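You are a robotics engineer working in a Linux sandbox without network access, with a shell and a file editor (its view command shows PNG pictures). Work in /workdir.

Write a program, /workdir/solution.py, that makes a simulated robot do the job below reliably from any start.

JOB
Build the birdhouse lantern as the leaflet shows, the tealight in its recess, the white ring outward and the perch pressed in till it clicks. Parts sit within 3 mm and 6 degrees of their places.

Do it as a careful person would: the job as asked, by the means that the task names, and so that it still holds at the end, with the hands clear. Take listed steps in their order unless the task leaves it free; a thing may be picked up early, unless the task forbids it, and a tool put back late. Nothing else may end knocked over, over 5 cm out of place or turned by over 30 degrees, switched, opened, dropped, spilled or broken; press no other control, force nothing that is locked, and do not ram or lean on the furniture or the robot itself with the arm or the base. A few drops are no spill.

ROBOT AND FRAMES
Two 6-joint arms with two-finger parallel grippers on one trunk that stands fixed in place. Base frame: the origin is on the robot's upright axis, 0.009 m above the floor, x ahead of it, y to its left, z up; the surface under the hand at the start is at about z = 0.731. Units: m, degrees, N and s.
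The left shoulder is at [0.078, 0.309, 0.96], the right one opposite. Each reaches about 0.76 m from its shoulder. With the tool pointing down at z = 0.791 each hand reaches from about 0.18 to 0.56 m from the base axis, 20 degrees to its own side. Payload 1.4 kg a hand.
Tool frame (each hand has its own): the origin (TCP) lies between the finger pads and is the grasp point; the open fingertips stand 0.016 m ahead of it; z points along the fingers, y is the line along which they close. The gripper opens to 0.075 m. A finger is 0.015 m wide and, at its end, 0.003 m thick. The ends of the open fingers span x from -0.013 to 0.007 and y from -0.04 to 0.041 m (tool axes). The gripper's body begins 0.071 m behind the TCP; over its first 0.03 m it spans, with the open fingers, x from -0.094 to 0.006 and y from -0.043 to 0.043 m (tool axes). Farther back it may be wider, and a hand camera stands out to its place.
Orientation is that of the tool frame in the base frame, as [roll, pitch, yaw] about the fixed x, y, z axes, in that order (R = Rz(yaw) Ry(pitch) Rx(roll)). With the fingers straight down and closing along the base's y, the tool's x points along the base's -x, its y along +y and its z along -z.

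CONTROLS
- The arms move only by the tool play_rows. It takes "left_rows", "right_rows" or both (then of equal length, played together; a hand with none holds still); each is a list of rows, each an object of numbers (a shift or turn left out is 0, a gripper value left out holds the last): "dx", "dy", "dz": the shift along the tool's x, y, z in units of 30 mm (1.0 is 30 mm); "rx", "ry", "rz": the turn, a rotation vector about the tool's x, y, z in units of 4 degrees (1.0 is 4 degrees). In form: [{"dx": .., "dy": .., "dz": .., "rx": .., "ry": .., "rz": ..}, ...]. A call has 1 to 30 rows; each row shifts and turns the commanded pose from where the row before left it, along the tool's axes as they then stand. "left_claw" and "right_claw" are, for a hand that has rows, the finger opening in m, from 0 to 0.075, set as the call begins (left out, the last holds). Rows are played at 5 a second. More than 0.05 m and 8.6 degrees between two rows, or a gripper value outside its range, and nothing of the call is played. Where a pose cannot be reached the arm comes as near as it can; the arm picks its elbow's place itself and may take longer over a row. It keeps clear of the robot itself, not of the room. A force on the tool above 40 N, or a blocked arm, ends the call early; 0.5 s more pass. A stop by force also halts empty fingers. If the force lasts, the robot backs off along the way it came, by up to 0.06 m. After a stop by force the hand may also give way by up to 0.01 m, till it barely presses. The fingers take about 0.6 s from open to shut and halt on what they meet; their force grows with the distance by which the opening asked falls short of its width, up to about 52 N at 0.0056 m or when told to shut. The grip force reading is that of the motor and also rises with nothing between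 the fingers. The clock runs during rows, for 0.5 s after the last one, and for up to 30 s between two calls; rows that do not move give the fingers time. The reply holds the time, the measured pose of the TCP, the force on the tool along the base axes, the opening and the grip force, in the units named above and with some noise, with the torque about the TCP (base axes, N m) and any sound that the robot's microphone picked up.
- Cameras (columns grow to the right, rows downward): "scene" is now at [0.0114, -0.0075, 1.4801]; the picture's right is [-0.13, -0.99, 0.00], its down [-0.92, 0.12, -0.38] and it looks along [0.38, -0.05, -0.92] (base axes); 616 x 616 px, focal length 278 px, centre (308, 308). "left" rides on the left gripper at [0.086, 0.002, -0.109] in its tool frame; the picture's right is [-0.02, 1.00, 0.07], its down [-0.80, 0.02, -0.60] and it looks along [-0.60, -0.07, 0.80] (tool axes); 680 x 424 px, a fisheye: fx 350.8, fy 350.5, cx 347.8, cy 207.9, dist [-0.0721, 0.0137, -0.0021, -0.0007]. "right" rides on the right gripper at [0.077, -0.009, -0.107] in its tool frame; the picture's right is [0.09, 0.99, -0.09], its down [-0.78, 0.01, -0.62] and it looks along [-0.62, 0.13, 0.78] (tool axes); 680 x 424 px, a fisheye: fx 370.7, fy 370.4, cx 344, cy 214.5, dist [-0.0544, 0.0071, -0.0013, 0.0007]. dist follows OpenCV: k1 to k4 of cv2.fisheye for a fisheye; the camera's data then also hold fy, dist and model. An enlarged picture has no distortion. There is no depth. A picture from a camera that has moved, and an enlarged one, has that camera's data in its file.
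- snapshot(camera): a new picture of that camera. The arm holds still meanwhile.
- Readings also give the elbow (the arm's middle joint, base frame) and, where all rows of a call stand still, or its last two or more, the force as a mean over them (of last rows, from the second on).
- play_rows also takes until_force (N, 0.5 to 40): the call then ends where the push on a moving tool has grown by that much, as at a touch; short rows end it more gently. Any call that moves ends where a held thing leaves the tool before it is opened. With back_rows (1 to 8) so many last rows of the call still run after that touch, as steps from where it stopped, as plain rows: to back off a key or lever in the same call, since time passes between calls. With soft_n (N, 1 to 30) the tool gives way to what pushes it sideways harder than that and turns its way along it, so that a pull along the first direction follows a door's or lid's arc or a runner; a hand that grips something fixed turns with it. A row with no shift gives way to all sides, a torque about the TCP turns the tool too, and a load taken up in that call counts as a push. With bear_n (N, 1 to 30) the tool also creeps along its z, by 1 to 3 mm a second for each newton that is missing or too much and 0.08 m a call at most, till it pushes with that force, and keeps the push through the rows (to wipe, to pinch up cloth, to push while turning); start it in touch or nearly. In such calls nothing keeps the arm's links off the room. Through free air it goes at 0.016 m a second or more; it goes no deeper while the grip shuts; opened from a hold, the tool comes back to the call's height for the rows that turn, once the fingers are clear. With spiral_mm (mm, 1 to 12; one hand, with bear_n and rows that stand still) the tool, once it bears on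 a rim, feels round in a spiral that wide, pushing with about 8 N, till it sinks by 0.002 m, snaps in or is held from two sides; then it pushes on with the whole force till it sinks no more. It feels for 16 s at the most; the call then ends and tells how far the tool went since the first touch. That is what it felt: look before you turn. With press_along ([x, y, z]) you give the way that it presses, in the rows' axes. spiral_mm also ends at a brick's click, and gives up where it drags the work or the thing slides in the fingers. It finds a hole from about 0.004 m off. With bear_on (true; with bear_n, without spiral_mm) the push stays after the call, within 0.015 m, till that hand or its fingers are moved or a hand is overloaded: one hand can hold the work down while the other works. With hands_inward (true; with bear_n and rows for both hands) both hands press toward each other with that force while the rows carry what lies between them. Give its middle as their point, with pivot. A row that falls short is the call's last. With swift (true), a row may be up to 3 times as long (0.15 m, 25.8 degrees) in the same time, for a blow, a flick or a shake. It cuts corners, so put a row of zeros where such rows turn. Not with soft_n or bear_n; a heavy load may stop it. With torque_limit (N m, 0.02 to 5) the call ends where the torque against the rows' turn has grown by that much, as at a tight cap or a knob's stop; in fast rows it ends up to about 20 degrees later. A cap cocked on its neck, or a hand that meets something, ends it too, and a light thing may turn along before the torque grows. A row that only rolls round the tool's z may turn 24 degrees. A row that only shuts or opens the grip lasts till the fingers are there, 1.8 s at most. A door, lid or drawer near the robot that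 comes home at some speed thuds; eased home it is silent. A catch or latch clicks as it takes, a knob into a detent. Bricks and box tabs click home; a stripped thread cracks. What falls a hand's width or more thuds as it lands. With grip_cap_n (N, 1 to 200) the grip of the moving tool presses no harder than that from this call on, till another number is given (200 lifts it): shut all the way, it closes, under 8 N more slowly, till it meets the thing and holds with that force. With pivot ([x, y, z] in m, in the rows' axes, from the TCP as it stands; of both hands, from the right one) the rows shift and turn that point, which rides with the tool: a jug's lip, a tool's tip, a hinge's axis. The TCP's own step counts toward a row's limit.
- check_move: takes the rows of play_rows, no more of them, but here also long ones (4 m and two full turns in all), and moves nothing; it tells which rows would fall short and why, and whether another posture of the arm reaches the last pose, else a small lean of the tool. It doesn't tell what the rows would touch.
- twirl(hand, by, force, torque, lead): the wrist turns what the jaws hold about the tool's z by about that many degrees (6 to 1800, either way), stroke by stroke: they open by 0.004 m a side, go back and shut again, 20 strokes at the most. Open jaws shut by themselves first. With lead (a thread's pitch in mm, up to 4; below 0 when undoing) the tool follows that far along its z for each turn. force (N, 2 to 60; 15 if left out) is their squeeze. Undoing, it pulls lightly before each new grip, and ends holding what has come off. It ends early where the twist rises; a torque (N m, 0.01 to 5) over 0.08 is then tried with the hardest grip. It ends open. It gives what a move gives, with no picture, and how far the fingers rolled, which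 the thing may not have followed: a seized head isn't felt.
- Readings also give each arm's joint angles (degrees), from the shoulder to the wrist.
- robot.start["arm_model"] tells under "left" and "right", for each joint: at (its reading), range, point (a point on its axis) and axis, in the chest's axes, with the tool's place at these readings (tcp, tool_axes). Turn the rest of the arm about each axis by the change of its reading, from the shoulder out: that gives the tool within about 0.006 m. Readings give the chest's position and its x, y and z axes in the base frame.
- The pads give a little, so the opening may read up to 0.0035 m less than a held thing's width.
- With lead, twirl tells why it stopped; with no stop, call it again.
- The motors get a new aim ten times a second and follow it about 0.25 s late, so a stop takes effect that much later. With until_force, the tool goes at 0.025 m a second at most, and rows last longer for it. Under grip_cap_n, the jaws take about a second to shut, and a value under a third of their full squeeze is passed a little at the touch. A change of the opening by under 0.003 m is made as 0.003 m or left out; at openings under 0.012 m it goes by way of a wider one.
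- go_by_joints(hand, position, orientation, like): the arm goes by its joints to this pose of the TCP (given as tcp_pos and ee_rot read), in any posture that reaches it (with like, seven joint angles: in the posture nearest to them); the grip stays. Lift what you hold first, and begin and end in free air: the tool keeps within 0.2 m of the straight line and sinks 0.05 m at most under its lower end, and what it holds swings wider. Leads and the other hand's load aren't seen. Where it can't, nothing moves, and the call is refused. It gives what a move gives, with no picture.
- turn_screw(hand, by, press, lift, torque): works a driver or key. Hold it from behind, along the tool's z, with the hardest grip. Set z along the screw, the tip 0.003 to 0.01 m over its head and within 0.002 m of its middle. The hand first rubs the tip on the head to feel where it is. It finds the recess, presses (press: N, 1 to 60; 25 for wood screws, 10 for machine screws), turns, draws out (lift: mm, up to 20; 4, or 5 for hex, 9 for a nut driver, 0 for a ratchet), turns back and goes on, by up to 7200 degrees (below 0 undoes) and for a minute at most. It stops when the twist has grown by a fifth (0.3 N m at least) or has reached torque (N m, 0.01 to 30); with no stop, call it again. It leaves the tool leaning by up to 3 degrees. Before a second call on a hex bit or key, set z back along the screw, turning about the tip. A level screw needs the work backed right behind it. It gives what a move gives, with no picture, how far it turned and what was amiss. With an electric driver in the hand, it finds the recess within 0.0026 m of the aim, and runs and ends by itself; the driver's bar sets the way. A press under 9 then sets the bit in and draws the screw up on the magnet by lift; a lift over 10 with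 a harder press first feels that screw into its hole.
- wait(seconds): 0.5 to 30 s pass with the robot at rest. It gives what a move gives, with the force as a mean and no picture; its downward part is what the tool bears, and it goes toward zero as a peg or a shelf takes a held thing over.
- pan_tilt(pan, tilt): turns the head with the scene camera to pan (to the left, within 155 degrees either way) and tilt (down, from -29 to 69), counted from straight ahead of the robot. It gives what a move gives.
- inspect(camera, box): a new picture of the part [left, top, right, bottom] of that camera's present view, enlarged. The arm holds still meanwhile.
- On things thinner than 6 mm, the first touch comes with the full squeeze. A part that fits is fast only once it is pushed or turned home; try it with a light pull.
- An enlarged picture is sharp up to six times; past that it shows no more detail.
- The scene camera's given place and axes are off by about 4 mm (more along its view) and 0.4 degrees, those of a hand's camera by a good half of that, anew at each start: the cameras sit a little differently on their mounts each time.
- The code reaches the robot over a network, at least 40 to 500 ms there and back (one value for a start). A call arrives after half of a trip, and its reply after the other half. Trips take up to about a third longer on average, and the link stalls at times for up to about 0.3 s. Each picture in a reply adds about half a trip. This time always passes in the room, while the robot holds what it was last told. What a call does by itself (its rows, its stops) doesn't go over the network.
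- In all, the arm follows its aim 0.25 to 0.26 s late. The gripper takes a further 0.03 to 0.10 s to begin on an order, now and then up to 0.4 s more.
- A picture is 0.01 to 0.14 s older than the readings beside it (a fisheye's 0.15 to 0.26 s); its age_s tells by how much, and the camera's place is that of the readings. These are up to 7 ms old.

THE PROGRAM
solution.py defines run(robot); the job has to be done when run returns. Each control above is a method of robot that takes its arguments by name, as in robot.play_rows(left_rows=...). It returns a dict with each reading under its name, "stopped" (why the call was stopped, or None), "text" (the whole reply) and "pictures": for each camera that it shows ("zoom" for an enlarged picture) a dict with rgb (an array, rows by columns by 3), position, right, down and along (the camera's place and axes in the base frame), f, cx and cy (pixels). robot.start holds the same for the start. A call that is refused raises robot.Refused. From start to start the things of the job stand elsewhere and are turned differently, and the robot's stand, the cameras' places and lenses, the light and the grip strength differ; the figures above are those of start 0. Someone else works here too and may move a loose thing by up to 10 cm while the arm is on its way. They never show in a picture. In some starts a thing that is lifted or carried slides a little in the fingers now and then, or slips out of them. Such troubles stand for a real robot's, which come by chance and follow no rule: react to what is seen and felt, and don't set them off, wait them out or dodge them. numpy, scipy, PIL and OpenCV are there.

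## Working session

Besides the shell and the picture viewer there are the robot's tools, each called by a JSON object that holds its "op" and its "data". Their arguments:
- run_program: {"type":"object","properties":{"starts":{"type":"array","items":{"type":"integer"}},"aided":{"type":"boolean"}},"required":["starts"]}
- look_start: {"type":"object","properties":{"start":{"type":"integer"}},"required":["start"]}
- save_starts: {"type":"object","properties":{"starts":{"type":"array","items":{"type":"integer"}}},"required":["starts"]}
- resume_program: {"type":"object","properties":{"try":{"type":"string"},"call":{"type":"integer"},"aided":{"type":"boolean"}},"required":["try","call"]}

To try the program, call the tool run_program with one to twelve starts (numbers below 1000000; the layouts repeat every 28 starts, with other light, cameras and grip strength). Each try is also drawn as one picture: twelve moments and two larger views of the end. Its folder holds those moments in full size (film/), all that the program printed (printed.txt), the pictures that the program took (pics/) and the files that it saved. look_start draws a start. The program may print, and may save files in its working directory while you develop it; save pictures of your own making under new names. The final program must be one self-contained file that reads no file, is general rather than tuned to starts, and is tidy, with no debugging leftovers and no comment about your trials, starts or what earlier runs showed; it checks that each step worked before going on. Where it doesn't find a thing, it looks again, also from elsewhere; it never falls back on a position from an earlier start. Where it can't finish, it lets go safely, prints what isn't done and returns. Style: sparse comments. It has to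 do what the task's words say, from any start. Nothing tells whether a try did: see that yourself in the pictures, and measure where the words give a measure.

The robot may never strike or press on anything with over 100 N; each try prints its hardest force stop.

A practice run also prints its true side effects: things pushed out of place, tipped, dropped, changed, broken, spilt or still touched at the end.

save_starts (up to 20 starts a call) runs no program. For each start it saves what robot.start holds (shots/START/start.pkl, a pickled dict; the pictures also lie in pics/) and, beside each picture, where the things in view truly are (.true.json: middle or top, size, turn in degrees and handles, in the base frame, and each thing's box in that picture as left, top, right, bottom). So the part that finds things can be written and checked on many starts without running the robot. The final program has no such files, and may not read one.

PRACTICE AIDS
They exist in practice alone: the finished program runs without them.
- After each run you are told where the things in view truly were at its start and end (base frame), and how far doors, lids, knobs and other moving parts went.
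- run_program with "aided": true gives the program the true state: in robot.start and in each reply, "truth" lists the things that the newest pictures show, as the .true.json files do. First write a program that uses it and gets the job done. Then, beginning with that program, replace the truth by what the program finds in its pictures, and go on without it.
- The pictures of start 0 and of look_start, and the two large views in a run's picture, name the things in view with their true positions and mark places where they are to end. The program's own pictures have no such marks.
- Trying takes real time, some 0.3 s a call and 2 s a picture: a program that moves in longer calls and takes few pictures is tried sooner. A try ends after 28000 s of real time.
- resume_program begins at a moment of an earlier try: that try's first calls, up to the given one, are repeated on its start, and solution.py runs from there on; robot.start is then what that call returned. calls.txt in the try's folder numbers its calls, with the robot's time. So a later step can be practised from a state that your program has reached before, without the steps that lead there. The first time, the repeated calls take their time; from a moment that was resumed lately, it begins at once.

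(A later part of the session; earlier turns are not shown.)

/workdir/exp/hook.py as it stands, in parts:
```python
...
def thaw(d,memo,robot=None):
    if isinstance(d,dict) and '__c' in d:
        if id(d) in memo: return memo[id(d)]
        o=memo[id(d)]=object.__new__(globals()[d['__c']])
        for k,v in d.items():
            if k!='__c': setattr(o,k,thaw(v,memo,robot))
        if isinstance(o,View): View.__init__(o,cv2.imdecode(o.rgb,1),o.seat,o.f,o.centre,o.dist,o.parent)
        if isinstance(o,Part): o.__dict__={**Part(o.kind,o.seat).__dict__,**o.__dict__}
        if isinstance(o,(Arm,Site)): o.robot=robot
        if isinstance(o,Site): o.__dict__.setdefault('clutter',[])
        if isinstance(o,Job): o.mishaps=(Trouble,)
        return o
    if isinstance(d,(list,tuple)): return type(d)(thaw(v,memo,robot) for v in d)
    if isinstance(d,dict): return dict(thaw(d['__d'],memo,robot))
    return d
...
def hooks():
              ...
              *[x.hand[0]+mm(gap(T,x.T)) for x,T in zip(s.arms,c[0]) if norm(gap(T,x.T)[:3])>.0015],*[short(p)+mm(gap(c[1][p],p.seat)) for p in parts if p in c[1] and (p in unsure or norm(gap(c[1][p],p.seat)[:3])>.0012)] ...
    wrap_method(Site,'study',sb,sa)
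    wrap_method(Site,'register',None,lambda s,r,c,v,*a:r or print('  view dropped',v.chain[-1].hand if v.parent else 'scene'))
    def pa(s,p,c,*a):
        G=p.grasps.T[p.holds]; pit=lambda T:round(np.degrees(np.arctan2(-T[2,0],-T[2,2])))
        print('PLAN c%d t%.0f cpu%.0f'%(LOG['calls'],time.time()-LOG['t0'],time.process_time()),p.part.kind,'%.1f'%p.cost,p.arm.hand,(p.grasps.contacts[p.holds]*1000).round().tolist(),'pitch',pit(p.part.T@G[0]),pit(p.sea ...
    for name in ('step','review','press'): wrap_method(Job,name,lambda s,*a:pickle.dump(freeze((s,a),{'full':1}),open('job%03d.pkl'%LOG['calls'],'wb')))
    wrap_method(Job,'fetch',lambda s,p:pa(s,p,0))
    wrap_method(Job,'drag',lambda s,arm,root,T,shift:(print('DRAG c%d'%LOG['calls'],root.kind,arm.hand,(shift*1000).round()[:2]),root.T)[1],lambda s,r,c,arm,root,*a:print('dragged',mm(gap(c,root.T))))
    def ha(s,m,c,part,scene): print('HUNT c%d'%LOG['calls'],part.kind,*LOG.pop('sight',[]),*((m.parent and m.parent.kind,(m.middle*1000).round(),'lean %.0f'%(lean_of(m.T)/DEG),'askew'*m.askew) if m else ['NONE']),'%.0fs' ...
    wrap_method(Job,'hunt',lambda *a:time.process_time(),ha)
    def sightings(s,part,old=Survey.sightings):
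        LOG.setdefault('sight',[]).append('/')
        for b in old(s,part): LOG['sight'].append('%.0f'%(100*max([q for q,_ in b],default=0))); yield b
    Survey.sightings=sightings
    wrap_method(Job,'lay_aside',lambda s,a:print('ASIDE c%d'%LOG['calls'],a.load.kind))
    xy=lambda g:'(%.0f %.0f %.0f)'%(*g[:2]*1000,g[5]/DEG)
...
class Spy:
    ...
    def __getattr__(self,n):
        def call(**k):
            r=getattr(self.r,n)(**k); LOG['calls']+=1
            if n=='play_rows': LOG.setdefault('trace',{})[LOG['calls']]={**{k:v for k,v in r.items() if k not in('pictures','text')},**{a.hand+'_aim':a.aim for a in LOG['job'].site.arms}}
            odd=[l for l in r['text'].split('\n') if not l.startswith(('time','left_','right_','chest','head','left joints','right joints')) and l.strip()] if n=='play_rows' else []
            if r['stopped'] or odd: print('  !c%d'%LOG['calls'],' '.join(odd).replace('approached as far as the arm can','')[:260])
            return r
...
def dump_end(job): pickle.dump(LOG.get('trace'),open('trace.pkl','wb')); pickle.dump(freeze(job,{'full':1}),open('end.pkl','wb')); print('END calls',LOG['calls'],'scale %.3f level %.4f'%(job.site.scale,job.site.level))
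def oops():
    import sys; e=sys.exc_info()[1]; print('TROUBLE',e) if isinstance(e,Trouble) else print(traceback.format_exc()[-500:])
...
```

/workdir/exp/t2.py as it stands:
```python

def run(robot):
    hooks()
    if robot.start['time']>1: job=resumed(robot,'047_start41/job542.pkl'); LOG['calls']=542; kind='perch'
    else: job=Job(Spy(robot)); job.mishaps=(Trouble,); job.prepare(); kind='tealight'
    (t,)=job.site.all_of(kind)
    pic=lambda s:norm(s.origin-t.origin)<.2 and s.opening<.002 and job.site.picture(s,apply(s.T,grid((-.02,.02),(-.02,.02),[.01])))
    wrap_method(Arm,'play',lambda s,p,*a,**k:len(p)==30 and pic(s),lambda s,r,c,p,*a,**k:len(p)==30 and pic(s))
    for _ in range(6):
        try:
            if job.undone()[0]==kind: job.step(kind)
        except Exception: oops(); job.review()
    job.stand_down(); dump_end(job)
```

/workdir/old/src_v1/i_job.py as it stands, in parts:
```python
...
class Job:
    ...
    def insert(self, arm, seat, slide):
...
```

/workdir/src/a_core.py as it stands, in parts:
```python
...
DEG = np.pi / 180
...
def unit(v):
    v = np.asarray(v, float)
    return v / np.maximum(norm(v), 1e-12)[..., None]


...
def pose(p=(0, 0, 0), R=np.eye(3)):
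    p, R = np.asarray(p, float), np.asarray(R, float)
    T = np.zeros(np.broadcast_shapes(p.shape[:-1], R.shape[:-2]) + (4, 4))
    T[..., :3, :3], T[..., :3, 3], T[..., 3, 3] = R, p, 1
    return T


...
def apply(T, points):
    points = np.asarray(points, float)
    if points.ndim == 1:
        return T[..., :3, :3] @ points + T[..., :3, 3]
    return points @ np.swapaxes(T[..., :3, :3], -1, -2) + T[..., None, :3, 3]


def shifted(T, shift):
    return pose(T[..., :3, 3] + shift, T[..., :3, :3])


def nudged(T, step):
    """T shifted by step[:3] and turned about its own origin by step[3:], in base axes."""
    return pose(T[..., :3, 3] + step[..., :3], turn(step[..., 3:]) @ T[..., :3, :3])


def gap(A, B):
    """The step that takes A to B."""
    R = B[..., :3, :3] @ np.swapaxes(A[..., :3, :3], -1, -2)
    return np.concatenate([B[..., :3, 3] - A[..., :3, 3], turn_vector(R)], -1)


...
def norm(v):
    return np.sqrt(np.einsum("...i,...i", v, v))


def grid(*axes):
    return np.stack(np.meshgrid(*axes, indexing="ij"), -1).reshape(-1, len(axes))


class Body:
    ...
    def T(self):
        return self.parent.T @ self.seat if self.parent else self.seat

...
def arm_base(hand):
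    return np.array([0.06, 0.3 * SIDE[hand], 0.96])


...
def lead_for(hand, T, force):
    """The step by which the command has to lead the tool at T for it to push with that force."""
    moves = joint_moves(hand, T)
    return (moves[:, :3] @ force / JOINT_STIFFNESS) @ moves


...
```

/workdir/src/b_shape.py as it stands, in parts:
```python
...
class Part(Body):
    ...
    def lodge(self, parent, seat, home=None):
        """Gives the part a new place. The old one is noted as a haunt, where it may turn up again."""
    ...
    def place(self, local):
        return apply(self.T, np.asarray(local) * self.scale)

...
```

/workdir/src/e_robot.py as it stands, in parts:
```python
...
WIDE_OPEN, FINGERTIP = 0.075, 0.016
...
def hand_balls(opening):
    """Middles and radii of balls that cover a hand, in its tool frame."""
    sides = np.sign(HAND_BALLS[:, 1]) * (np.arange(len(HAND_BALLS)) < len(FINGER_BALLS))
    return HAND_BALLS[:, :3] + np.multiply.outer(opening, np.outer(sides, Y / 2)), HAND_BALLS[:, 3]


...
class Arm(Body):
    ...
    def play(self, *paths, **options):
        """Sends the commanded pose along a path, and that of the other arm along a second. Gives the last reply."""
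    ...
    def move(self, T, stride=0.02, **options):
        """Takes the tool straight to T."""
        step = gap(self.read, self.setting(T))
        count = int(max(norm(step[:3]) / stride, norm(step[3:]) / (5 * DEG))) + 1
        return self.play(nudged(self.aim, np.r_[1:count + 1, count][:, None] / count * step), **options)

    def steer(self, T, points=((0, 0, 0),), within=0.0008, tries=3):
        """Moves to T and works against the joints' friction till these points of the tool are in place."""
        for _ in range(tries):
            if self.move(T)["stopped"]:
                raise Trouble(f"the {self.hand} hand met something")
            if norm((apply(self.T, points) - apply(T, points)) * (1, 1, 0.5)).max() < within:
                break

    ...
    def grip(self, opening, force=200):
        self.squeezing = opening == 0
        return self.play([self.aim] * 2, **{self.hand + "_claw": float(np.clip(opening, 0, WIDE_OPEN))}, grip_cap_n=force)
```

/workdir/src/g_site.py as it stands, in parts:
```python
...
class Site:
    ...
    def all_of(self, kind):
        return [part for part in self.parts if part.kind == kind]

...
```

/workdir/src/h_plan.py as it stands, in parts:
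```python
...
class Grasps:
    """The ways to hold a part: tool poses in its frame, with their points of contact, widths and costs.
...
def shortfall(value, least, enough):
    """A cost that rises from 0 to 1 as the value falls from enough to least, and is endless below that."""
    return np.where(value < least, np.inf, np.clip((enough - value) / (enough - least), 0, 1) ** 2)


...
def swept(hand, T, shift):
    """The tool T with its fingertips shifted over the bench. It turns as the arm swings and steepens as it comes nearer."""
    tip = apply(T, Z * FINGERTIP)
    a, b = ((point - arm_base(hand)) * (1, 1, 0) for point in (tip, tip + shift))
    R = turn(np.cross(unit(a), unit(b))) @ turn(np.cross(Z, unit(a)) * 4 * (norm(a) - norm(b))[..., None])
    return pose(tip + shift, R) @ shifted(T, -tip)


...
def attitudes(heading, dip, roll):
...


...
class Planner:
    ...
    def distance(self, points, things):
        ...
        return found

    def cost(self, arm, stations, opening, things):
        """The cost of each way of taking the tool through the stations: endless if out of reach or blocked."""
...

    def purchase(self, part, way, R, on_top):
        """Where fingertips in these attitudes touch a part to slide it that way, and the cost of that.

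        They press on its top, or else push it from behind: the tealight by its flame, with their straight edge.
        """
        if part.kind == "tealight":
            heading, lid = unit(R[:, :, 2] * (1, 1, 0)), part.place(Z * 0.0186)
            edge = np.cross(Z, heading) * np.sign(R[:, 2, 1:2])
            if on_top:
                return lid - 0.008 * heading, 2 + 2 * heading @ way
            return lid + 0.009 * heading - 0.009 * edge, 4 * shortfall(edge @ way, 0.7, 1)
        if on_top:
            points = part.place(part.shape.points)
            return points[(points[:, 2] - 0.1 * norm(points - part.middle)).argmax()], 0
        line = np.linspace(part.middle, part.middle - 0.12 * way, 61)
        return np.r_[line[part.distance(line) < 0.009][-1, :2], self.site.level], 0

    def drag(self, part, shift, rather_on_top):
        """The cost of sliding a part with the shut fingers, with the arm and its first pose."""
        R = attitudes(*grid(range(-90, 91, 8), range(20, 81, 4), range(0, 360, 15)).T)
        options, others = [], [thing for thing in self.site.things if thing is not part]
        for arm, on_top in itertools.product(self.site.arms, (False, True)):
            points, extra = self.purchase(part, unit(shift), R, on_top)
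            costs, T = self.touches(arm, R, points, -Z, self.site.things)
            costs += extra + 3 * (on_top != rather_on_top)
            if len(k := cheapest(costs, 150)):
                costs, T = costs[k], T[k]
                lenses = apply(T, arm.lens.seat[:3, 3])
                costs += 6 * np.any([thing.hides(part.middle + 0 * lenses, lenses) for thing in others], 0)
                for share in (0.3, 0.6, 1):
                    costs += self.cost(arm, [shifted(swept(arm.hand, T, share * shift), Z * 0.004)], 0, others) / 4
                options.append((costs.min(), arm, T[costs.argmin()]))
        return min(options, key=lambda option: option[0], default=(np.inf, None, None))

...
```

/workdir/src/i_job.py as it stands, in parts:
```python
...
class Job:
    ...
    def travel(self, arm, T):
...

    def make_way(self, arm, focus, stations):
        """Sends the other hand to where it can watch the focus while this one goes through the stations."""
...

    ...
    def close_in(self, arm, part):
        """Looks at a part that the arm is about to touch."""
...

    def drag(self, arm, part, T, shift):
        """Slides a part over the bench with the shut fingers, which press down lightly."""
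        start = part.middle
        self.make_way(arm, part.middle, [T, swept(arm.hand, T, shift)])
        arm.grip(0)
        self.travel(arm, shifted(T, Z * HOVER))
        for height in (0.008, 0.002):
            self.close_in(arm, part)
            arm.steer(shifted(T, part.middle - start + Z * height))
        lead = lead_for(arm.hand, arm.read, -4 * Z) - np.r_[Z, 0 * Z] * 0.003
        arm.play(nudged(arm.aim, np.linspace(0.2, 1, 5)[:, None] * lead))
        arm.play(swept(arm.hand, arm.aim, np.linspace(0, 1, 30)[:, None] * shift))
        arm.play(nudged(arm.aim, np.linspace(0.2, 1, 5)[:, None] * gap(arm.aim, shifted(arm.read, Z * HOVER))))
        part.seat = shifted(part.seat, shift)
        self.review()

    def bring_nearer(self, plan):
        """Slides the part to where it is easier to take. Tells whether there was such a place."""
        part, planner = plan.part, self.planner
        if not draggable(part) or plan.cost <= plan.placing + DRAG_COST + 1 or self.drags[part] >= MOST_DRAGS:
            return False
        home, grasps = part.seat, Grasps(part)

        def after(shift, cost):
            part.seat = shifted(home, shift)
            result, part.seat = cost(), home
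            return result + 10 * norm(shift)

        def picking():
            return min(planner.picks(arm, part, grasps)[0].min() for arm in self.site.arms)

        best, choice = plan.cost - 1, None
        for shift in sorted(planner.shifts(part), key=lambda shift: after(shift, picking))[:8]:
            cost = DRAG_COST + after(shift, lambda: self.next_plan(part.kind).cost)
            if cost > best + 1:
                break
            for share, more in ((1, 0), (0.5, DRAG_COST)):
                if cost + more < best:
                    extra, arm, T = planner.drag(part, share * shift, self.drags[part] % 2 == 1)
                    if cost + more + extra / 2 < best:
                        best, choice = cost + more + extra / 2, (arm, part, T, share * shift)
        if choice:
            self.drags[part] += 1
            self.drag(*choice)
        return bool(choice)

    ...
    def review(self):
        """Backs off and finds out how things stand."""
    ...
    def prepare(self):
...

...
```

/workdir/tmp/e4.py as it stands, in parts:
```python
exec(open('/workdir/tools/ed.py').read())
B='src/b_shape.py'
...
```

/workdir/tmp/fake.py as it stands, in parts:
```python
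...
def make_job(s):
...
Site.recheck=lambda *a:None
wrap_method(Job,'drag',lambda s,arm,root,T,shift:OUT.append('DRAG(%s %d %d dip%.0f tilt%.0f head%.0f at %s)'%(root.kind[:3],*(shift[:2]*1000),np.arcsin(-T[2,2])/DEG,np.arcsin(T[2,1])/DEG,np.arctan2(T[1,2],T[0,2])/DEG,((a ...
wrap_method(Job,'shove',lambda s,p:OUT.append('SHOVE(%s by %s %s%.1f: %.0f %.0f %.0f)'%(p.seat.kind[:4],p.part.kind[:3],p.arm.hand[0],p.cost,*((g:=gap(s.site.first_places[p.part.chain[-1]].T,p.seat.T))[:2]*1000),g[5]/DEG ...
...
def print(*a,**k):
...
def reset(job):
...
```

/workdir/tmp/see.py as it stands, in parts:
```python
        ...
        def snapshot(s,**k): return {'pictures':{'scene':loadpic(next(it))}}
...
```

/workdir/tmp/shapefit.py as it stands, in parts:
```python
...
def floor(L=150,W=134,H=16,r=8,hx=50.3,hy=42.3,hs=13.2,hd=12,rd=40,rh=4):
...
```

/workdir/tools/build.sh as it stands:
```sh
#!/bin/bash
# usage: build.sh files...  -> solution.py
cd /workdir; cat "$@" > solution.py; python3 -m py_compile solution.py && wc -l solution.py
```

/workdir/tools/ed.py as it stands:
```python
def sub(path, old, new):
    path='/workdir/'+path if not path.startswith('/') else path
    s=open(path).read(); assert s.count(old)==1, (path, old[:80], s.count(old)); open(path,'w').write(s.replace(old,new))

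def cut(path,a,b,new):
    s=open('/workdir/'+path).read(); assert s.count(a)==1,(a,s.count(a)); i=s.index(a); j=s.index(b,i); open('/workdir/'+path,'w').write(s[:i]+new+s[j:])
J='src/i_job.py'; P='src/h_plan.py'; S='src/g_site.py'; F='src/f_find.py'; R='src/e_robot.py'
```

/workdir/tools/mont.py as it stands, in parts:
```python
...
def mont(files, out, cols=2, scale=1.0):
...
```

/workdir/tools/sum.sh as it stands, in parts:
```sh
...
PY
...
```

{"op": "run_program", "data": {"starts": [54,39]}}

```text
start 54: the program ran to its end; ended at 486 s after 171 calls; force stops 0; side effects: none; picture: runs/053_start54/film.png
truly, at the start (base frame, m): birdhouse floor middle [0.341, -0.016, 0.755], turned 88.0 degrees; corner post middle [0.496, 0.281, 0.796], turned 109.0 degrees; corner post middle [0.557, 0.302, 0.796], turned -161.0 degrees; corner post middle [0.515, 0.225, 0.796], turned -166.0 degrees; corner post middle [0.577, 0.246, 0.796], turned -161.0 degrees; entrance wall middle [0.575, -0.2, 0.813], turned -100.0 degrees; low wall middle [0.513, -0.189, 0.791], turned 80.0 degrees; low wall middle [0.494, -0.298, 0.791], turned 80.0 degrees; gable wall middle [0.556, -0.309, 0.813], turned -100.0 degrees; roof middle [0.387, 0.192, 0.784], turned -83.0 degrees; wooden bird middle [0.526, 0.024, 0.771], turned 6.0 degrees; battery tealight middle [0.779, 0.181, 0.765], turned 104.0 degrees; perch middle [0.484, -0.019, 0.754], turned -125.0 degrees; warp roller middle [0.365, 0.462, 0.763], turned -20.0 degrees; bead cup middle [0.378, 0.621, 0.758], turned -51.0 degrees; warp roller middle [0.447, 0.45, 0.763], turned -11.0 degrees
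truly, at the end (base frame, m): birdhouse floor middle [0.341, -0.016, 0.755], turned 88.0 degrees; corner post middle [0.496, 0.281, 0.796], turned 109.0 degrees; corner post middle [0.557, 0.302, 0.796], turned -161.0 degrees; corner post middle [0.515, 0.225, 0.796], turned -166.0 degrees; corner post middle [0.576, 0.246, 0.796], turned -161.0 degrees; entrance wall middle [0.575, -0.2, 0.813], turned -100.0 degrees; low wall middle [0.513, -0.189, 0.791], turned 80.0 degrees; low wall middle [0.494, -0.298, 0.791], turned 80.0 degrees; gable wall middle [0.556, -0.309, 0.813], turned -100.0 degrees; roof middle [0.387, 0.192, 0.784], turned -83.0 degrees; wooden bird middle [0.526, 0.024, 0.771], turned 6.0 degrees; battery tealight middle [0.729, 0.193, 0.765], turned 123.0 degrees; perch middle [0.484, -0.019, 0.754], turned -125.0 degrees; napkin holder middle [0.352, -0.495, 0.76], turned -96.0 degrees; warp roller middle [0.365, 0.462, 0.763], turned -20.0 degrees; bead cup middle [0.378, 0.621, 0.758], turned -51.0 degrees

start 39: the program ran to its end; ended at 290 s after 91 calls; force stops 0; side effects: none; picture: runs/053_start39/film.png
truly, at the start (base frame, m): birdhouse floor middle [0.522, -0.152, 0.74], turned -120.0 degrees; corner post middle [0.567, 0.176, 0.781], turned 163.0 degrees; corner post middle [0.627, 0.154, 0.781], turned 76.0 degrees; corner post middle [0.547, 0.122, 0.781], turned -22.0 degrees; corner post middle [0.607, 0.1, 0.781], turned 160.0 degrees; entrance wall middle [0.581, -0.353, 0.797], turned -120.0 degrees; low wall middle [0.527, -0.322, 0.776], turned 60.0 degrees; low wall middle [0.474, -0.416, 0.776], turned 60.0 degrees; gable wall middle [0.527, -0.447, 0.797], turned -120.0 degrees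; roof middle [0.395, 0.042, 0.768], turned -89.0 degrees; wooden bird middle [0.687, -0.15, 0.756], turned -157.0 degrees; battery tealight middle [0.729, 0.08, 0.75], turned 162.0 degrees; perch middle [0.326, -0.185, 0.739], turned -88.0 degrees; bead cup middle [0.44, 0.466, 0.743], turned -124.0 degrees; warp roller middle [0.437, 0.338, 0.749], turned -3.0 degrees; thumb nut middle [0.553, 0.566, 0.74], turned -149.0 degrees
truly, at the end (base frame, m): birdhouse floor middle [0.522, -0.152, 0.74], turned -120.0 degrees; corner post middle [0.568, 0.176, 0.781], turned 162.0 degrees; corner post middle [0.627, 0.152, 0.781], turned 75.0 degrees; corner post middle [0.546, 0.122, 0.781], turned -24.0 degrees; corner post middle [0.605, 0.098, 0.781], turned 157.0 degrees; entrance wall middle [0.581, -0.353, 0.797], turned -120.0 degrees; low wall middle [0.527, -0.322, 0.776], turned 60.0 degrees; low wall middle [0.474, -0.416, 0.776], turned 60.0 degrees; gable wall middle [0.527, -0.447, 0.797], turned -120.0 degrees; roof middle [0.395, 0.042, 0.768], turned -89.0 degrees; wooden bird middle [0.687, -0.15, 0.756], turned -157.0 degrees; battery tealight middle [0.729, 0.08, 0.75], turned 162.0 degrees; perch middle [0.326, -0.185, 0.739], turned -88.0 degrees; napkin holder middle [0.308, -0.6, 0.745], turned -102.0 degrees
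```

{"op": "resume_program", "data": {"try": "047_start41", "call": 542}}

```text
start 41: the program ran to its end; ended at 819 s after 56 calls; force stops 0; side effects: none; picture: runs/054_start41/film.png
truly, at the start (base frame, m): birdhouse floor middle [0.39, 0.05, 0.742], turned 165.0 degrees; corner post middle [0.47, 0.344, 0.785], turned 6.0 degrees; corner post middle [0.537, 0.36, 0.785], turned 105.0 degrees; corner post middle [0.485, 0.283, 0.785], turned 5.0 degrees; corner post middle [0.551, 0.3, 0.785], turned -166.0 degrees; entrance wall middle [0.644, -0.154, 0.803], turned -83.0 degrees; low wall middle [0.565, -0.047, 0.78], turned 97.0 degrees; low wall middle [0.58, -0.162, 0.78], turned 97.0 degrees; gable wall middle [0.63, -0.039, 0.803], turned -83.0 degrees; roof middle [0.359, 0.338, 0.772], turned -89.0 degrees; wooden bird middle [0.628, 0.199, 0.758], turned 143.0 degrees; battery tealight middle [0.449, -0.187, 0.753], turned -21.0 degrees; perch middle [0.526, 0.059, 0.741], turned -91.0 degrees; post rack middle [0.523, 0.271, 0.742], turned -76.0 degrees; napkin holder middle [0.509, -0.403, 0.746], turned -110.0 degrees; warp roller middle [0.316, 0.523, 0.749], turned 8.0 degrees
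truly, at the end (base frame, m): birdhouse floor middle [0.391, 0.048, 0.742], turned 166.0 degrees; corner post middle [0.431, -0.007, 0.785], turned -104.0 degrees; corner post middle [0.452, 0.077, 0.785], turned -14.0 degrees; corner post middle [0.352, 0.103, 0.785], turned 74.0 degrees; corner post middle [0.331, 0.018, 0.785], turned 167.0 degrees; entrance wall middle [0.402, 0.09, 0.814], turned 166.0 degrees; low wall middle [0.341, 0.06, 0.791], turned 76.0 degrees; low wall middle [0.441, 0.036, 0.791], turned 77.0 degrees; gable wall middle [0.381, 0.006, 0.814], turned 166.0 degrees; roof middle [0.359, 0.338, 0.772], turned -89.0 degrees; wooden bird middle [0.628, 0.199, 0.758], turned 143.0 degrees; battery tealight middle [0.39, 0.047, 0.764], turned -174.0 degrees; perch middle [0.429, -0.045, 0.741], turned -110.0 degrees; warp roller middle [0.316, 0.523, 0.749], turned 8.0 degrees; bead cup middle [0.332, 0.644, 0.744], turned -110.0 degrees; warp roller middle [0.409, 0.534, 0.749], turned -12.0 degrees
```

```bash
cd /workdir && tools/sum.sh 54 39 $(ls runs | tail -1) | sed 's/ | [-0-9. ]*\]/]/g; s/HUNT c[0-9]* [a-z]* [^N]*None//g'
```

```text
== 053_start54
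DRAG c17 tealight left [-120.    0.]  [749. 181. 761.] lean 0  2s dragged [-41.2 3.0 4.7] DRAG c43 tealight left [-90.   0.]  [730. 181. 761.] lean 0  2s dragged [-19.2 0.5 0.4] DRAG c71 tealight left [-60.   0.]  [737. 167. 761.] lean 0  2s dragged [6.7 -14.2 -0.2] DRAG c95 tealight left [-58.  16.]  [730. 180. 761.] lean 0  2s dragged [-6.8 13.0 0.2] DRAG c121 tealight left [-58.  16.]  [730. 180. 761.] lean 0  2s dragged [0.7 -0.1 -0.1] DRAG c145 tealight left [-58.  16.]  [734. 188. 761.] lean 0  2s dragged [4.0 8.4 -0.1] END calls 171 scale 0.987 level 0.7451
== 053_start39
DRAG c17 tealight left [-127. -127.]  [467.  35. 756.] lean 90  6s dragged [-256.1 -24.7 16.3] @L2 TROUBLE there is no way to take the tealight to its place @L2 TROUBLE there is no way to take the tealight to its place @L2 TROUBLE there is no way to take the tealight to its place @L2 TROUBLE there is no way to take the tealight to its place @L2 TROUBLE there is no way to take the tealight to its place END calls 91 scale 0.949 level 0.7382
== 054_start41
~~~~~~~~^^^^^^ File "solution.py", line 2674, in new r=old(self,*a,**k) File "solution.py", line 2569, in step if self.bring_nearer(plan): ~~~~~~~~~~~~~~~~~^^^^^^ File "solution.py", line 2333, in bring_nearer if not draggable(part) or plan.cost <= plan.placing + DRAG_COST + 1 or self.drags[part] >= MOST_DRAGS: ~~~~~~~~~~^^^^^^ KeyError: <<run_path>.Part object at 0x7febabae8190>  ~~~~~~~~^^^^^^ File "solution.py", line 2674, in new r=old(self,*a,**k) File "solution.py", line 2569, in step if self.bring_nearer(plan): ~~~~~~~~~~~~~~~~~^^^^^^ File "solution.py", line 2333, in bring_nearer if not draggable(part) or plan.cost <= plan.placing + DRAG_COST + 1 or self.drags[part] >= MOST_DRAGS: ~~~~~~~~~~^^^^^^ KeyError: <<run_path>.Part object at 0x7febabae8190>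  ~~~~~~~~^^^^^^ File "solution.py", line 2674, in new r=old(self,*a,**k) File "solution.py", line 2569, in step if self.bring_nearer(plan): ~~~~~~~~~~~~~~~~~^^^^^^ File "solution.py", line 2333, in bring_nearer if not draggable(part) or plan.cost <= plan.placing + DRAG_COST + 1 or self.drags[part] >= MOST_DRAGS: ~~~~~~~~~~^^^^^^ KeyError: <<run_path>.Part object at 0x7febabae8190>  ~~~~~~~~^^^^^^ File "solution.py", line 2674, in new r=old(self,*a,**k) File "solution.py", line 2569, in step if self.bring_nearer(plan): ~~~~~~~~~~~~~~~~~^^^^^^ File "solution.py", line 2333, in bring_nearer if not draggable(part) or plan.cost <= plan.placing + DRAG_COST + 1 or self.drags[part] >= MOST_DRAGS: ~~~~~~~~~~^^^^^^ KeyError: <<run_path>.Part object at 0x7febabae8190>  ~~~~~~~~^^^^^^ File "solution.py", line 2674, in new r=old(self,*a,**k) File "solution.py", line 2569, in step if self.bring_nearer(plan): ~~~~~~~~~~~~~~~~~^^^^^^ File "solution.py", line 2333, in bring_nearer if not draggable(part) or plan.cost <= plan.placing + DRAG_COST + 1 or self.drags[part] >= MOST_DRAGS: ~~~~~~~~~~^^^^^^ KeyError: <<run_path>.Part object at 0x7febabae8190>  ~~~~~~~~^^^^^^ File "solution.py", line 2674, in new r=old(self,*a,**k) File "solution.py", line 2569, in step if self.bring_nearer(plan): ~~~~~~~~~~~~~~~~~^^^^^^ File "solution.py", line 2333, in bring_nearer if not draggable(part) or plan.cost <= plan.placing + DRAG_COST + 1 or self.drags[part] >= MOST_DRAGS: ~~~~~~~~~~^^^^^^ KeyError: <<run_path>.Part object at 0x7febabae8190>  END calls 598 scale 1.028 level 0.7340
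```

```bash
cd /workdir && sed -i "s/if isinstance(o,Job): o.mishaps=(Trouble,)/if isinstance(o,Job): o.mishaps=(Trouble,); o.drags=collections.Counter(o.drags if isinstance(o.drags,dict) else {})/" exp/hook.py; head -n 6 runs/053_start39/log.txt | cut -c1-200; cat > tmp/dp.py <<'E'
import cv2,sys,glob,json
sys.path.insert(0,'tools')
from mont import mont
ims=[]
for a in sys.argv[1:]:
    r,sl=a.split(':',1)
    fs=[f for f in sorted(glob.glob(f'runs/{r}/pics/*zoom.png')) if int(f.split('/')[-1].split('_')[0])>20]
    fs=eval("[f for f in fs if json.load(open(f[:-3]+'json'))['position'][2]<.95]"); fs=[fs[i] for i in eval(sl) if i<len(fs)]; print([f[-12:-9] for f in fs])
    ims+=[cv2.resize(cv2.imread(f),(190,190)) for f in fs]
mont(ims,'tmp/a.png',8)
E
python3 tmp/dp.py "053_start39:range(4)" "053_start54:[2,3,6,7,10,11,14,15,18,19,22,23]"
```

```text
DRAG c17 tealight left [-127. -127.]
  grip c19 0.0 mm 39.8 N
 L1 c22 l tea76 l[-1.9 -0.7 -1.4 | -0.8 0.3 0.1] tea[1.7 0.2 -1.6 | 0.0 -0.0 -0.7]
 L2 c26 l tea78 tea[0.0 -0.6 -0.1 | 0.0 -0.0 0.3]
HUNT c43 tealight / 21 71 None [467.  35. 756.] lean 90  6s
dragged [-256.1 -24.7 16.3 | 89.5 9.6 -1.4]
['027', '032', '036', '039']
['037', '040', '072', '075', '100', '102', '129', '131', '155', '158', '180', '182']
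```

View /workdir/tmp/a.png

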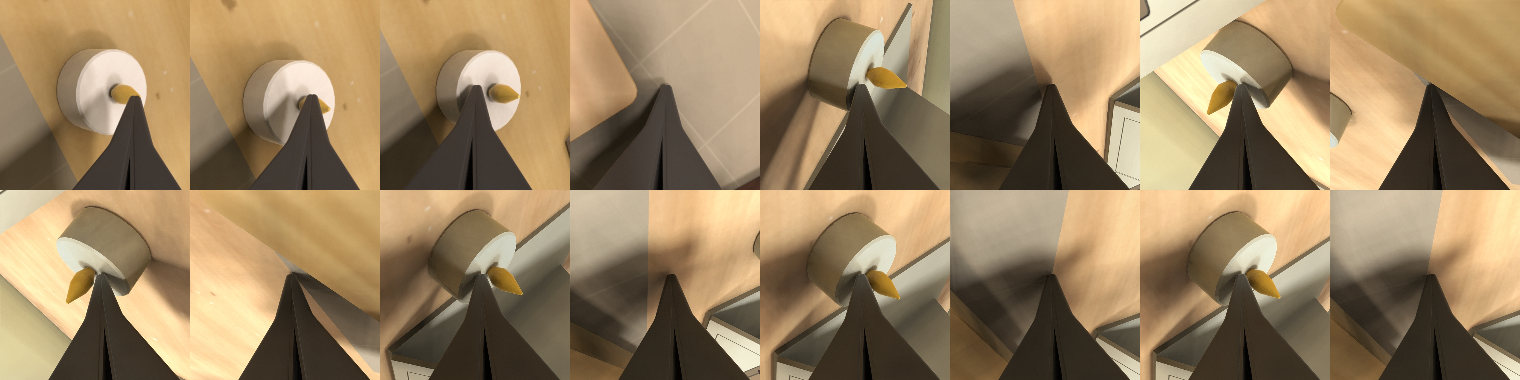

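```bash
cd /workdir && sed -n '/^class Part/,$p' src/b_shape.py; cat > exp/t3.py <<'E'

def truth(job):
    for cam in ('left','scene'):
        r=job.site.robot.snapshot(camera=cam); T=r['truth']; T=T['things'] if isinstance(T,dict) and 'things' in T else T
        for t in T:
            if 'teal' in t['name']: return np.array(t['centre']),t.get('tilt',0)
def trial(job,a,t,name,local,att,shift,opening=0,force=0,bear=0,finger=None):
    out=unit((t.origin-arm_base(a.hand))*(1,1,0)); side=np.cross(Z,out); F=np.array([out,side,Z])*1000
    R=attitudes(*(np.array([v]) for v in (np.arctan2(out[1],out[0])/DEG+att[0],*att[1:])))[0]
    tips=hand_balls(opening)[0][:8]
    if finger: tips=tips[tips[:,1]*R[2,1]>0]
    tip=tips[(tips@R[2]).argmin()]; shift=(out*shift[0]+side*shift[1])/1000
    goal=lambda h:pose(t.origin+np.array(local)@F/1e6+Z*h-R@tip,R)
    a.grip(opening); job.travel(a,goal(.03))
    for h in (0.008,0.002): job.close_in(a,t); a.steer(goal(h))
    b,_=truth(job); p0=apply(a.T,tip); f0=a.force; kw={}
    if force:
        lead=lead_for(a.hand,a.read,-force*Z)-np.r_[Z,0*Z]*0.003; a.play(nudged(a.aim,np.linspace(0.2,1,5)[:,None]*lead))
    s=''
    for k in range(4):
        if bear: kw=dict(bear_n=bear,press_along=[float(v) for v in -a.aim[2,:3]],bear_on=True)
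        if k or bear: a.play(swept(a.hand,a.aim,np.linspace(0,1,6)[1:,None]*shift/3*(k>0)+1e-7),**kw)
        if bear: a.aim=a.read
        e,tilt=truth(job); s+=' | tip%s tea%s/%.0f Fz%.0f'%((F@(apply(a.T,tip)-p0)).round().astype(int),(F@(e-b)).round().astype(int)[:2],tilt,(a.force-f0)[2])
    a.play(nudged(a.aim,np.linspace(0.2,1,5)[:,None]*gap(a.aim,shifted(a.read,Z*0.04))))
    if bear: a.move(shifted(a.T,Z*.02)); a.aim=a.read
    e,_=truth(job); t.seat=shifted(t.seat,(e-b)*(1,1,0)); print('T',name,' '.join(s.split()))
def run(robot):
    hooks(); job=Job(Spy(robot)); job.prepare(); a,b=job.site.arms; (t,)=job.site.all_of('tealight')
    try:
        job.make_way(a,job.floor.middle,[])
        trial(job,a,t,'near4',(-8,0,18.6),(0,32,75),(-18,0),force=4)
        trial(job,a,t,'near4 out',(-8,0,18.6),(0,32,75),(0,18),force=4)
        trial(job,a,t,'far4',(9,-10,18.6),(0,32,75),(-18,0),force=4)
        trial(job,a,t,'push',(-23,0,8),(0,32,75),(24,0))
        trial(job,a,t,'far8',(9,-10,18.6),(0,32,75),(-18,0),force=8)
        trial(job,a,t,'pad4',(4,-10,18.6),(0,36,-30),(-18,0),force=4,opening=.025,finger=1)
        trial(job,a,t,'push',(-23,0,8),(0,32,75),(24,0))
        trial(job,a,t,'side',(15,-9,19),(15,28,75),(-24,30))
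        trial(job,a,t,'bear',(4,-10,18.6),(0,32,75),(-18,0),bear=4)
    except Exception: oops()
    dump_end(job)
E
tools/build.sh src/*.py exp/hook.py exp/t3.py
```

```text
class Part(Body):
    """A thing in the room. Its shape has the nominal size, which scale turns into the real one."""

    def __init__(self, kind, seat, scale=1.0, parent=None):
        super().__init__(seat, parent)
        self.kind, self.shape, self.scale = kind, SHAPES[kind], scale
        self.home, self.haunts, self.signs, self.lost, self.askew = None, [], np.zeros(3), False, False

    @property
    def held(self):
        return isinstance(self.parent, Arm)

    def lodge(self, parent, seat, home=None):
        """Gives the part a new place. The old one is noted as a haunt, where it may turn up again."""
        if self.held:
            self.parent.load = None
        elif not self.lost:
            self.haunts.append(Body(self.seat, self.parent))
        self.parent, self.seat, self.home, self.lost, self.askew = parent, seat, home, False, False
        if self.held:
            parent.load = self

    def lose(self, fall=0.0):
        self.lodge(None, shifted(self.T, -Z * fall))
        self.lost = True

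    def at(self, T):
        return Part(self.kind, T, self.scale)

    def rescale(self, factor, eye):
        """Changes size and distance together, so that the part looks the same from eye."""
        centre = np.zeros(3) if self.parent else eye
        self.seat, self.scale = shifted(self.seat, (self.seat[:3, 3] - centre) * (factor - 1)), self.scale * factor
        if self.home is not None:
            self.home = pose(self.home[:3, 3] * factor, self.home[:3, :3])

    def place(self, local):
        return apply(self.T, np.asarray(local) * self.scale)

    def local(self, points):
        T = self.T
        return (points - T[:3, 3]) @ (T[:3, :3] / self.scale)

    def distance(self, points, within=0.09):
        """Distances to the surface, as far as they are within that range."""
        local = self.local(points)
        near = np.all((local > self.shape.low - within) & (local < self.shape.high + within), -1)
        found = np.full(near.shape, within)
        if near.any():
            found[near] = np.minimum(self.shape.distance(local[near]) * self.scale, within)
        return found

    def hides(self, points, eye):
        return self.shape.hides(self.local(points), self.local(eye))

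    @property
    def corners(self):
        return self.place(self.shape.corners)

    @property
    def middle(self):
        return self.corners.mean(0)
2775 solution.py
```

{"op": "run_program", "data": {"starts": [17], "aided": true}}

```text
start 17: the program ran to its end; ended at 102 s after 89 calls; force stops 3, the hardest at 44 N; side effects: bh roof is still touched; picture: runs/055_start17/film.png
truly, at the start (base frame, m): birdhouse floor middle [0.374, -0.148, 0.741], turned -178.0 degrees; corner post middle [0.329, 0.142, 0.783], turned 68.0 degrees; corner post middle [0.39, 0.118, 0.783], turned -107.0 degrees; corner post middle [0.307, 0.087, 0.783], turned 165.0 degrees; corner post middle [0.368, 0.062, 0.783], turned 61.0 degrees; entrance wall middle [0.464, -0.442, 0.8], turned -110.0 degrees; low wall middle [0.442, -0.315, 0.778], turned 70.0 degrees; low wall middle [0.404, -0.42, 0.778], turned 70.0 degrees; gable wall middle [0.502, -0.337, 0.8], turned -110.0 degrees; roof middle [0.54, 0.065, 0.771], turned -68.0 degrees; wooden bird middle [0.215, -0.395, 0.757], turned 22.0 degrees; battery tealight middle [0.695, 0.127, 0.752], turned 35.0 degrees; perch middle [0.329, -0.332, 0.74], turned -71.0 degrees; warp roller middle [0.38, 0.323, 0.748], turned -5.0 degrees; bead cup middle [0.414, 0.498, 0.744], turned -105.0 degrees; warp roller middle [0.459, 0.307, 0.748], turned 4.0 degrees
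truly, at the end (base frame, m): birdhouse floor middle [0.374, -0.148, 0.741], turned -178.0 degrees; corner post middle [0.329, 0.142, 0.783], turned 68.0 degrees; corner post middle [0.39, 0.118, 0.783], turned -107.0 degrees; corner post middle [0.307, 0.087, 0.783], turned 165.0 degrees; corner post middle [0.368, 0.062, 0.783], turned 61.0 degrees; entrance wall middle [0.464, -0.442, 0.8], turned -110.0 degrees; low wall middle [0.442, -0.315, 0.778], turned 70.0 degrees; low wall middle [0.404, -0.42, 0.778], turned 70.0 degrees; gable wall middle [0.502, -0.337, 0.8], turned -110.0 degrees; roof middle [0.594, 0.047, 0.771], turned -67.0 degrees; wooden bird middle [0.215, -0.395, 0.757], turned 22.0 degrees; battery tealight middle [0.695, 0.127, 0.752], turned 35.0 degrees; perch middle [0.329, -0.332, 0.74], turned -71.0 degrees; spring comb middle [0.611, 0.201, 0.75], turned 41.0 degrees; wall rack middle [0.455, -0.379, 0.743], turned -110.0 degrees; spring comb middle [0.514, 0.262, 0.75], turned -14.0 degrees
```

```bash
cd /workdir && grep -v '^ L\|grip' runs/$(ls runs | tail -1)/log.txt | cut -c1-220
```

```text
  !c31 stops so far: 1, the hardest at 40 N stopped in row 3 (left hand): the force on the tool passed its limit at 40 N (the readings are from after the stop); the commanded pose is now the measured one
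  !c33 stops so far: 1, the hardest at 40 N
  !c35 stops so far: 1, the hardest at 40 N
  !c37 stops so far: 1, the hardest at 40 N
  !c39 stops so far: 1, the hardest at 40 N
T near4 | tip[13 2 21] tea[0 0]/0 Fz-25 | tip[ 7 1 19] tea[0 0]/0 Fz-30 | tip[ 0 1 17] tea[0 0]/0 Fz-31 | tip[-8 2 15] tea[0 0]/0 Fz-31
  !c41 stops so far: 1, the hardest at 40 N
  !c42 stops so far: 1, the hardest at 40 N
  !c44 stops so far: 1, the hardest at 40 N
  !c45 stops so far: 1, the hardest at 40 N
  !c46 stops so far: 1, the hardest at 40 N
  !c48 stops so far: 1, the hardest at 40 N
  !c49 stops so far: 1, the hardest at 40 N
  !c50 stops so far: 1, the hardest at 40 N
  !c52 stops so far: 2, the hardest at 41 N stopped in row 3 (left hand): the force on the tool passed its limit at 41 N (the readings are from after the stop); the commanded pose is now the measured one
  !c54 stops so far: 2, the hardest at 41 N
  !c56 stops so far: 2, the hardest at 41 N
  !c58 stops so far: 2, the hardest at 41 N
  !c60 stops so far: 2, the hardest at 41 N
T near4 out | tip[14 0 22] tea[0 0]/0 Fz-22 | tip[14 4 23] tea[0 0]/0 Fz-24 | tip[14 6 22] tea[0 0]/0 Fz-24 | tip[15 9 21] tea[0 0]/0 Fz-25
  !c62 stops so far: 2, the hardest at 41 N
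  !c63 stops so far: 2, the hardest at 41 N
  !c65 stops so far: 2, the hardest at 41 N
  !c66 stops so far: 2, the hardest at 41 N
  !c67 stops so far: 2, the hardest at 41 N
  !c69 stops so far: 2, the hardest at 41 N
  !c70 stops so far: 2, the hardest at 41 N
  !c71 stops so far: 2, the hardest at 41 N
  !c73 stops so far: 3, the hardest at 44 N stopped in row 3 (left hand): the force on the tool passed its limit at 44 N (the readings are from after the stop); the commanded pose is now the measured one
  !c75 stops so far: 3, the hardest at 44 N
  !c77 stops so far: 3, the hardest at 44 N
  !c79 stops so far: 3, the hardest at 44 N
  !c81 stops so far: 3, the hardest at 44 N
T far4 | tip[14 0 25] tea[0 0]/0 Fz-22 | tip[ 9 0 24] tea[0 0]/0 Fz-28 | tip[ 2 0 22] tea[0 0]/0 Fz-27 | tip[-5 0 21] tea[0 0]/0 Fz-30
  !c83 stops so far: 3, the hardest at 44 N
  !c84 stops so far: 3, the hardest at 44 N
  !c86 stops so far: 3, the hardest at 44 N
  !c87 stops so far: 3, the hardest at 44 N
  !c88 stops so far: 3, the hardest at 44 N
TROUBLE the tealight is not where it was
END calls 89 scale 0.984 level 0.7361
```

```bash
cd /workdir && sed -i "s/'left joints','right joints'))/'left joints','right joints','stops so far'))/" exp/hook.py && cat > tmp/fl.py <<'E'
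import sys; __name__='x'
exec(open('/workdir/tmp/fake.py').read())
for s in range(28):
    job=make_job(s); reset(job); (t,)=job.site.all_of('tealight')
    for a in job.site.arms:
        out=(t.origin-arm_base(a.hand))*(1,1,0); r=norm(out); h=np.arctan2(out[1],out[0])/DEG
        R=attitudes(np.array([h,h,h+15]),np.array([32,36,28]),np.array([75,-30,75])); T=pose(t.origin+Z*.022-R[:,:,2]*FINGERTIP,R)
        c=job.planner.cost(a,[T],0,[x for x in job.site.things if x is not t])
        if r>.52 and np.isfinite(c[0]): print(s,a.hand,round(r,3),c.round(1))
E
python3 tmp/fl.py
```

```text
0 left 0.649 [2.2 inf inf]
7 left 0.595 [1.4 1.1 0.7]
10 left 0.545 [1.4 1.1 0.7]
13 left 0.623 [1.4 1.1 0.7]
15 left 0.7 [2.6 inf inf]
16 left 0.596 [1.4 inf 1. ]
24 left 0.694 [1.4 inf 2. ]
```

```bash
cd /workdir && sed -i 's/        job.make_way(a,job.floor.middle,\[\])/        pass/' exp/t3.py && tools/build.sh src/*.py exp/hook.py exp/t3.py
```

```text
2775 solution.py
```

{"op": "run_program", "data": {"starts": [13], "aided": true}}

```text
start 13: the program ran to its end; ended at 211 s after 197 calls; force stops 1, the hardest at 40 N; side effects: the hand isn't clear of bh light; picture: runs/056_start13/film.png
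truly, at the start (base frame, m): birdhouse floor middle [0.39, 0.05, 0.742], turned 165.0 degrees; corner post middle [0.47, 0.344, 0.785], turned 6.0 degrees; corner post middle [0.537, 0.36, 0.785], turned 105.0 degrees; corner post middle [0.485, 0.283, 0.785], turned 5.0 degrees; corner post middle [0.551, 0.3, 0.785], turned -166.0 degrees; entrance wall middle [0.644, -0.154, 0.803], turned -83.0 degrees; low wall middle [0.565, -0.047, 0.78], turned 97.0 degrees; low wall middle [0.58, -0.162, 0.78], turned 97.0 degrees; gable wall middle [0.63, -0.039, 0.803], turned -83.0 degrees; roof middle [0.359, 0.338, 0.772], turned -89.0 degrees; wooden bird middle [0.628, 0.199, 0.758], turned 143.0 degrees; battery tealight middle [0.449, -0.187, 0.753], turned -21.0 degrees; perch middle [0.526, 0.059, 0.741], turned -91.0 degrees; napkin holder middle [0.509, -0.403, 0.746], turned -110.0 degrees; post rack middle [0.523, 0.271, 0.742], turned -76.0 degrees; warp roller middle [0.316, 0.523, 0.749], turned 8.0 degrees
truly, at the end (base frame, m): birdhouse floor middle [0.39, 0.05, 0.742], turned 165.0 degrees; corner post middle [0.47, 0.344, 0.785], turned 6.0 degrees; corner post middle [0.537, 0.36, 0.785], turned 105.0 degrees; corner post middle [0.485, 0.283, 0.785], turned 5.0 degrees; corner post middle [0.551, 0.3, 0.785], turned -166.0 degrees; entrance wall middle [0.644, -0.154, 0.803], turned -83.0 degrees; low wall middle [0.565, -0.047, 0.78], turned 97.0 degrees; low wall middle [0.58, -0.162, 0.78], turned 97.0 degrees; gable wall middle [0.63, -0.039, 0.803], turned -83.0 degrees; roof middle [0.359, 0.338, 0.772], turned -89.0 degrees; wooden bird middle [0.628, 0.199, 0.758], turned 143.0 degrees; battery tealight middle [0.499, -0.182,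 0.753], turned 33.0 degrees; wall rack middle [0.606, -0.1, 0.743], turned -83.0 degrees; napkin holder middle [0.509, -0.403, 0.746], turned -110.0 degrees; bead handle middle [0.708, -0.308, 0.75], turned 10.0 degrees; bead handle middle [0.664, -0.483, 0.75], turned -36.0 degrees
```

```bash
cd /workdir && grep -v '^ L\|grip' runs/$(ls runs | tail -1)/log.txt | cut -c1-220 | head -20
```

```text
T near4 | tip[-3 0 -7] tea[ 1 -1]/0 Fz6 | tip[-7 0 -6] tea[-4 0]/11 Fz2 | tip[-15 0 -8] tea[-14 2]/37 Fz2 | tip[-31 0 -22] tea[ 9 11]/0 Fz-3
T near4 out | tip[-1 -1 -7] tea[2 0]/0 Fz6 | tip[-1 3 -6] tea[3 0]/0 Fz4 | tip[ 0 7 -6] tea[4 3]/0 Fz6 | tip[ 0 12 -6] tea[3 9]/0 Fz5
T far4 | tip[-1 0 -6] tea[1 0]/0 Fz3 | tip[-4 -1 -5] tea[-2 1]/0 Fz-1 | tip[-11 0 -5] tea[-9 1]/0 Fz0 | tip[-17 0 -6] tea[-15 2]/0 Fz0
T push | tip[0 0 0] tea[0 0]/0 Fz0 | tip[ 7 1 -2] tea[4 0]/0 Fz0 | tip[16 0 -2] tea[13 1]/0 Fz-1 | tip[26 0 -2] tea[22 2]/0 Fz-1
T far8 | tip[ -2 1 -10] tea[3 0]/0 Fz9 | tip[ -4 0 -10] tea[2 1]/0 Fz5 | tip[-10 0 -10] tea[-4 0]/0 Fz5 | tip[-15 -1 -10] tea[-9 1]/0 Fz6
  !c137 stopped in row 1 (left hand): the force on the tool passed its limit at 40 N (the readings are from after the stop); the commanded pose is now the measured one
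T pad4 | tip[ 4 1 -4] tea[6 0]/1 Fz7 | tip[ 4 2 -3] tea[6 0]/2 Fz0 | tip[-4 4 -6] tea[4 0]/3 Fz-0 | tip[-11 1 -7] tea[ 7 -6]/17 Fz-3
T push | tip[0 0 0] tea[0 0]/0 Fz0 | tip[ 9 -1 -1] tea[5 1]/0 Fz0 | tip[16 0 -3] tea[11 2]/0 Fz-0 | tip[26 -1 -3] tea[20 4]/0 Fz2
T side | tip[0 0 0] tea[0 0]/0 Fz0 | tip[-9 8 -3] tea[-2 1]/0 Fz-4 | tip[-18 18 -3] tea[-5 12]/0 Fz-4 | tip[-26 27 -3] tea[-5 15]/0 Fz-4
T bear | tip[ 4 0 -4] tea[4 0]/0 Fz5 | tip[ 4 0 -5] tea[5 1]/0 Fz4 | tip[ 2 0 -6] tea[3 1]/0 Fz6 | tip[ 0 -1 -7] tea[1 1]/0 Fz8
END calls 197 scale 1.019 level 0.7354
```

```bash
cd /workdir && python3 - <<'E'
exec(open('/workdir/tools/ed.py').read())
cut(P,'    def purchase(self','    def drag(','''    def purchase(self, part, way, R, on_top):
        """Where fingertips in these attitudes touch down to slide a part that way, and the cost of that.

        The tealight is pressed beside and beyond its flame, since it tips if pressed near its leading edge.
        """
        if not on_top:
            line = np.linspace(part.middle, part.middle - 0.12 * way, 61)
            return np.r_[line[part.distance(line) < 0.009][-1, :2], self.site.level], 0
        if part.kind == "tealight":
            heading = unit(R[:, :, 2] * (1, 1, 0))
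            out = unit(heading - np.cross(Z, heading) * np.sign(R[:, 2, 1:2]))
            return part.place(Z * 0.0186) + 0.0125 * out, 2 * shortfall(-out @ way, 0.2, 1)
        points = part.place(part.shape.points)
        return points[(points[:, 2] - 0.1 * norm(points - part.middle + 0.006 * way)).argmax()], 0

''')
sub(P,'with the arm and its first pose."""\n        R = attitudes(*grid(range(-90, 91, 8)','the arm, its first pose and the force to press with."""\n        R = attitudes(*grid(range(-90, 91, 8)')
sub(P,'options.append((costs.min(), arm, T[costs.argmin()]))','options.append((costs.min(), arm, T[costs.argmin()], 8 if on_top else 0))')
sub(P,'default=(np.inf, None, None))','default=(np.inf, None, None, 0))')
sub(J,'def drag(self, arm, part, T, shift):','def drag(self, arm, part, T, shift, force):')
sub(J,'with the shut fingers, which press down lightly.','with the shut fingers, which press down with that force.')
sub(J,'arm.read, -4 * Z)','arm.read, -force * Z)')
sub(J,'        part.seat = shifted(part.seat, shift)\n        self.review()','        part.lodge(None, shifted(part.seat, shift))\n        self.review()')
sub(J,'extra, arm, T = planner.drag(part, share * shift, self.drags[part] % 2 == 1)','extra, arm, T, force = planner.drag(part, share * shift, rather_on_top)')
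sub(J,'(arm, part, T, share * shift)','(arm, part, T, share * shift, force)')
sub(J,'home, grasps = part.seat, Grasps(part)\n','home, grasps, rather_on_top = part.seat, Grasps(part), part.kind == "tealight" or self.drags[part] % 2 == 1\n')
E
sed -i 's/lambda s,arm,root,T,shift:/lambda s,arm,root,T,shift,f:/' tmp/fake.py exp/hook.py; sed -i "s/root.kind,arm.hand,(shift\*1000).round()\[:2\])/root.kind,arm.hand,(shift*1000).round()[:2],'%dN'%f)/" exp/hook.py
python3 tmp/fake.py 11 17 tea all & python3 tmp/fake.py 26 tea all; wait;  tools/build.sh src/*.py exp/hook.py exp/t2.py
```

```text
11 DRAG(tea -90 -155 dip36 tilt-44 head-2 at [13. 12.  7.]) te:r2.7(40,40 sl3) 38s
26 DRAG(tea -120 0 dip24 tilt-52 head-2 at [12. 12.  8.]) te:l2.7(40,40 sl3) 46s
17 DRAG(tea -14 25 dip40 tilt42 head-58 at [ -4. -17.   7.]) te:l3.6(40,40 sl3) 39s
2744 solution.py
```

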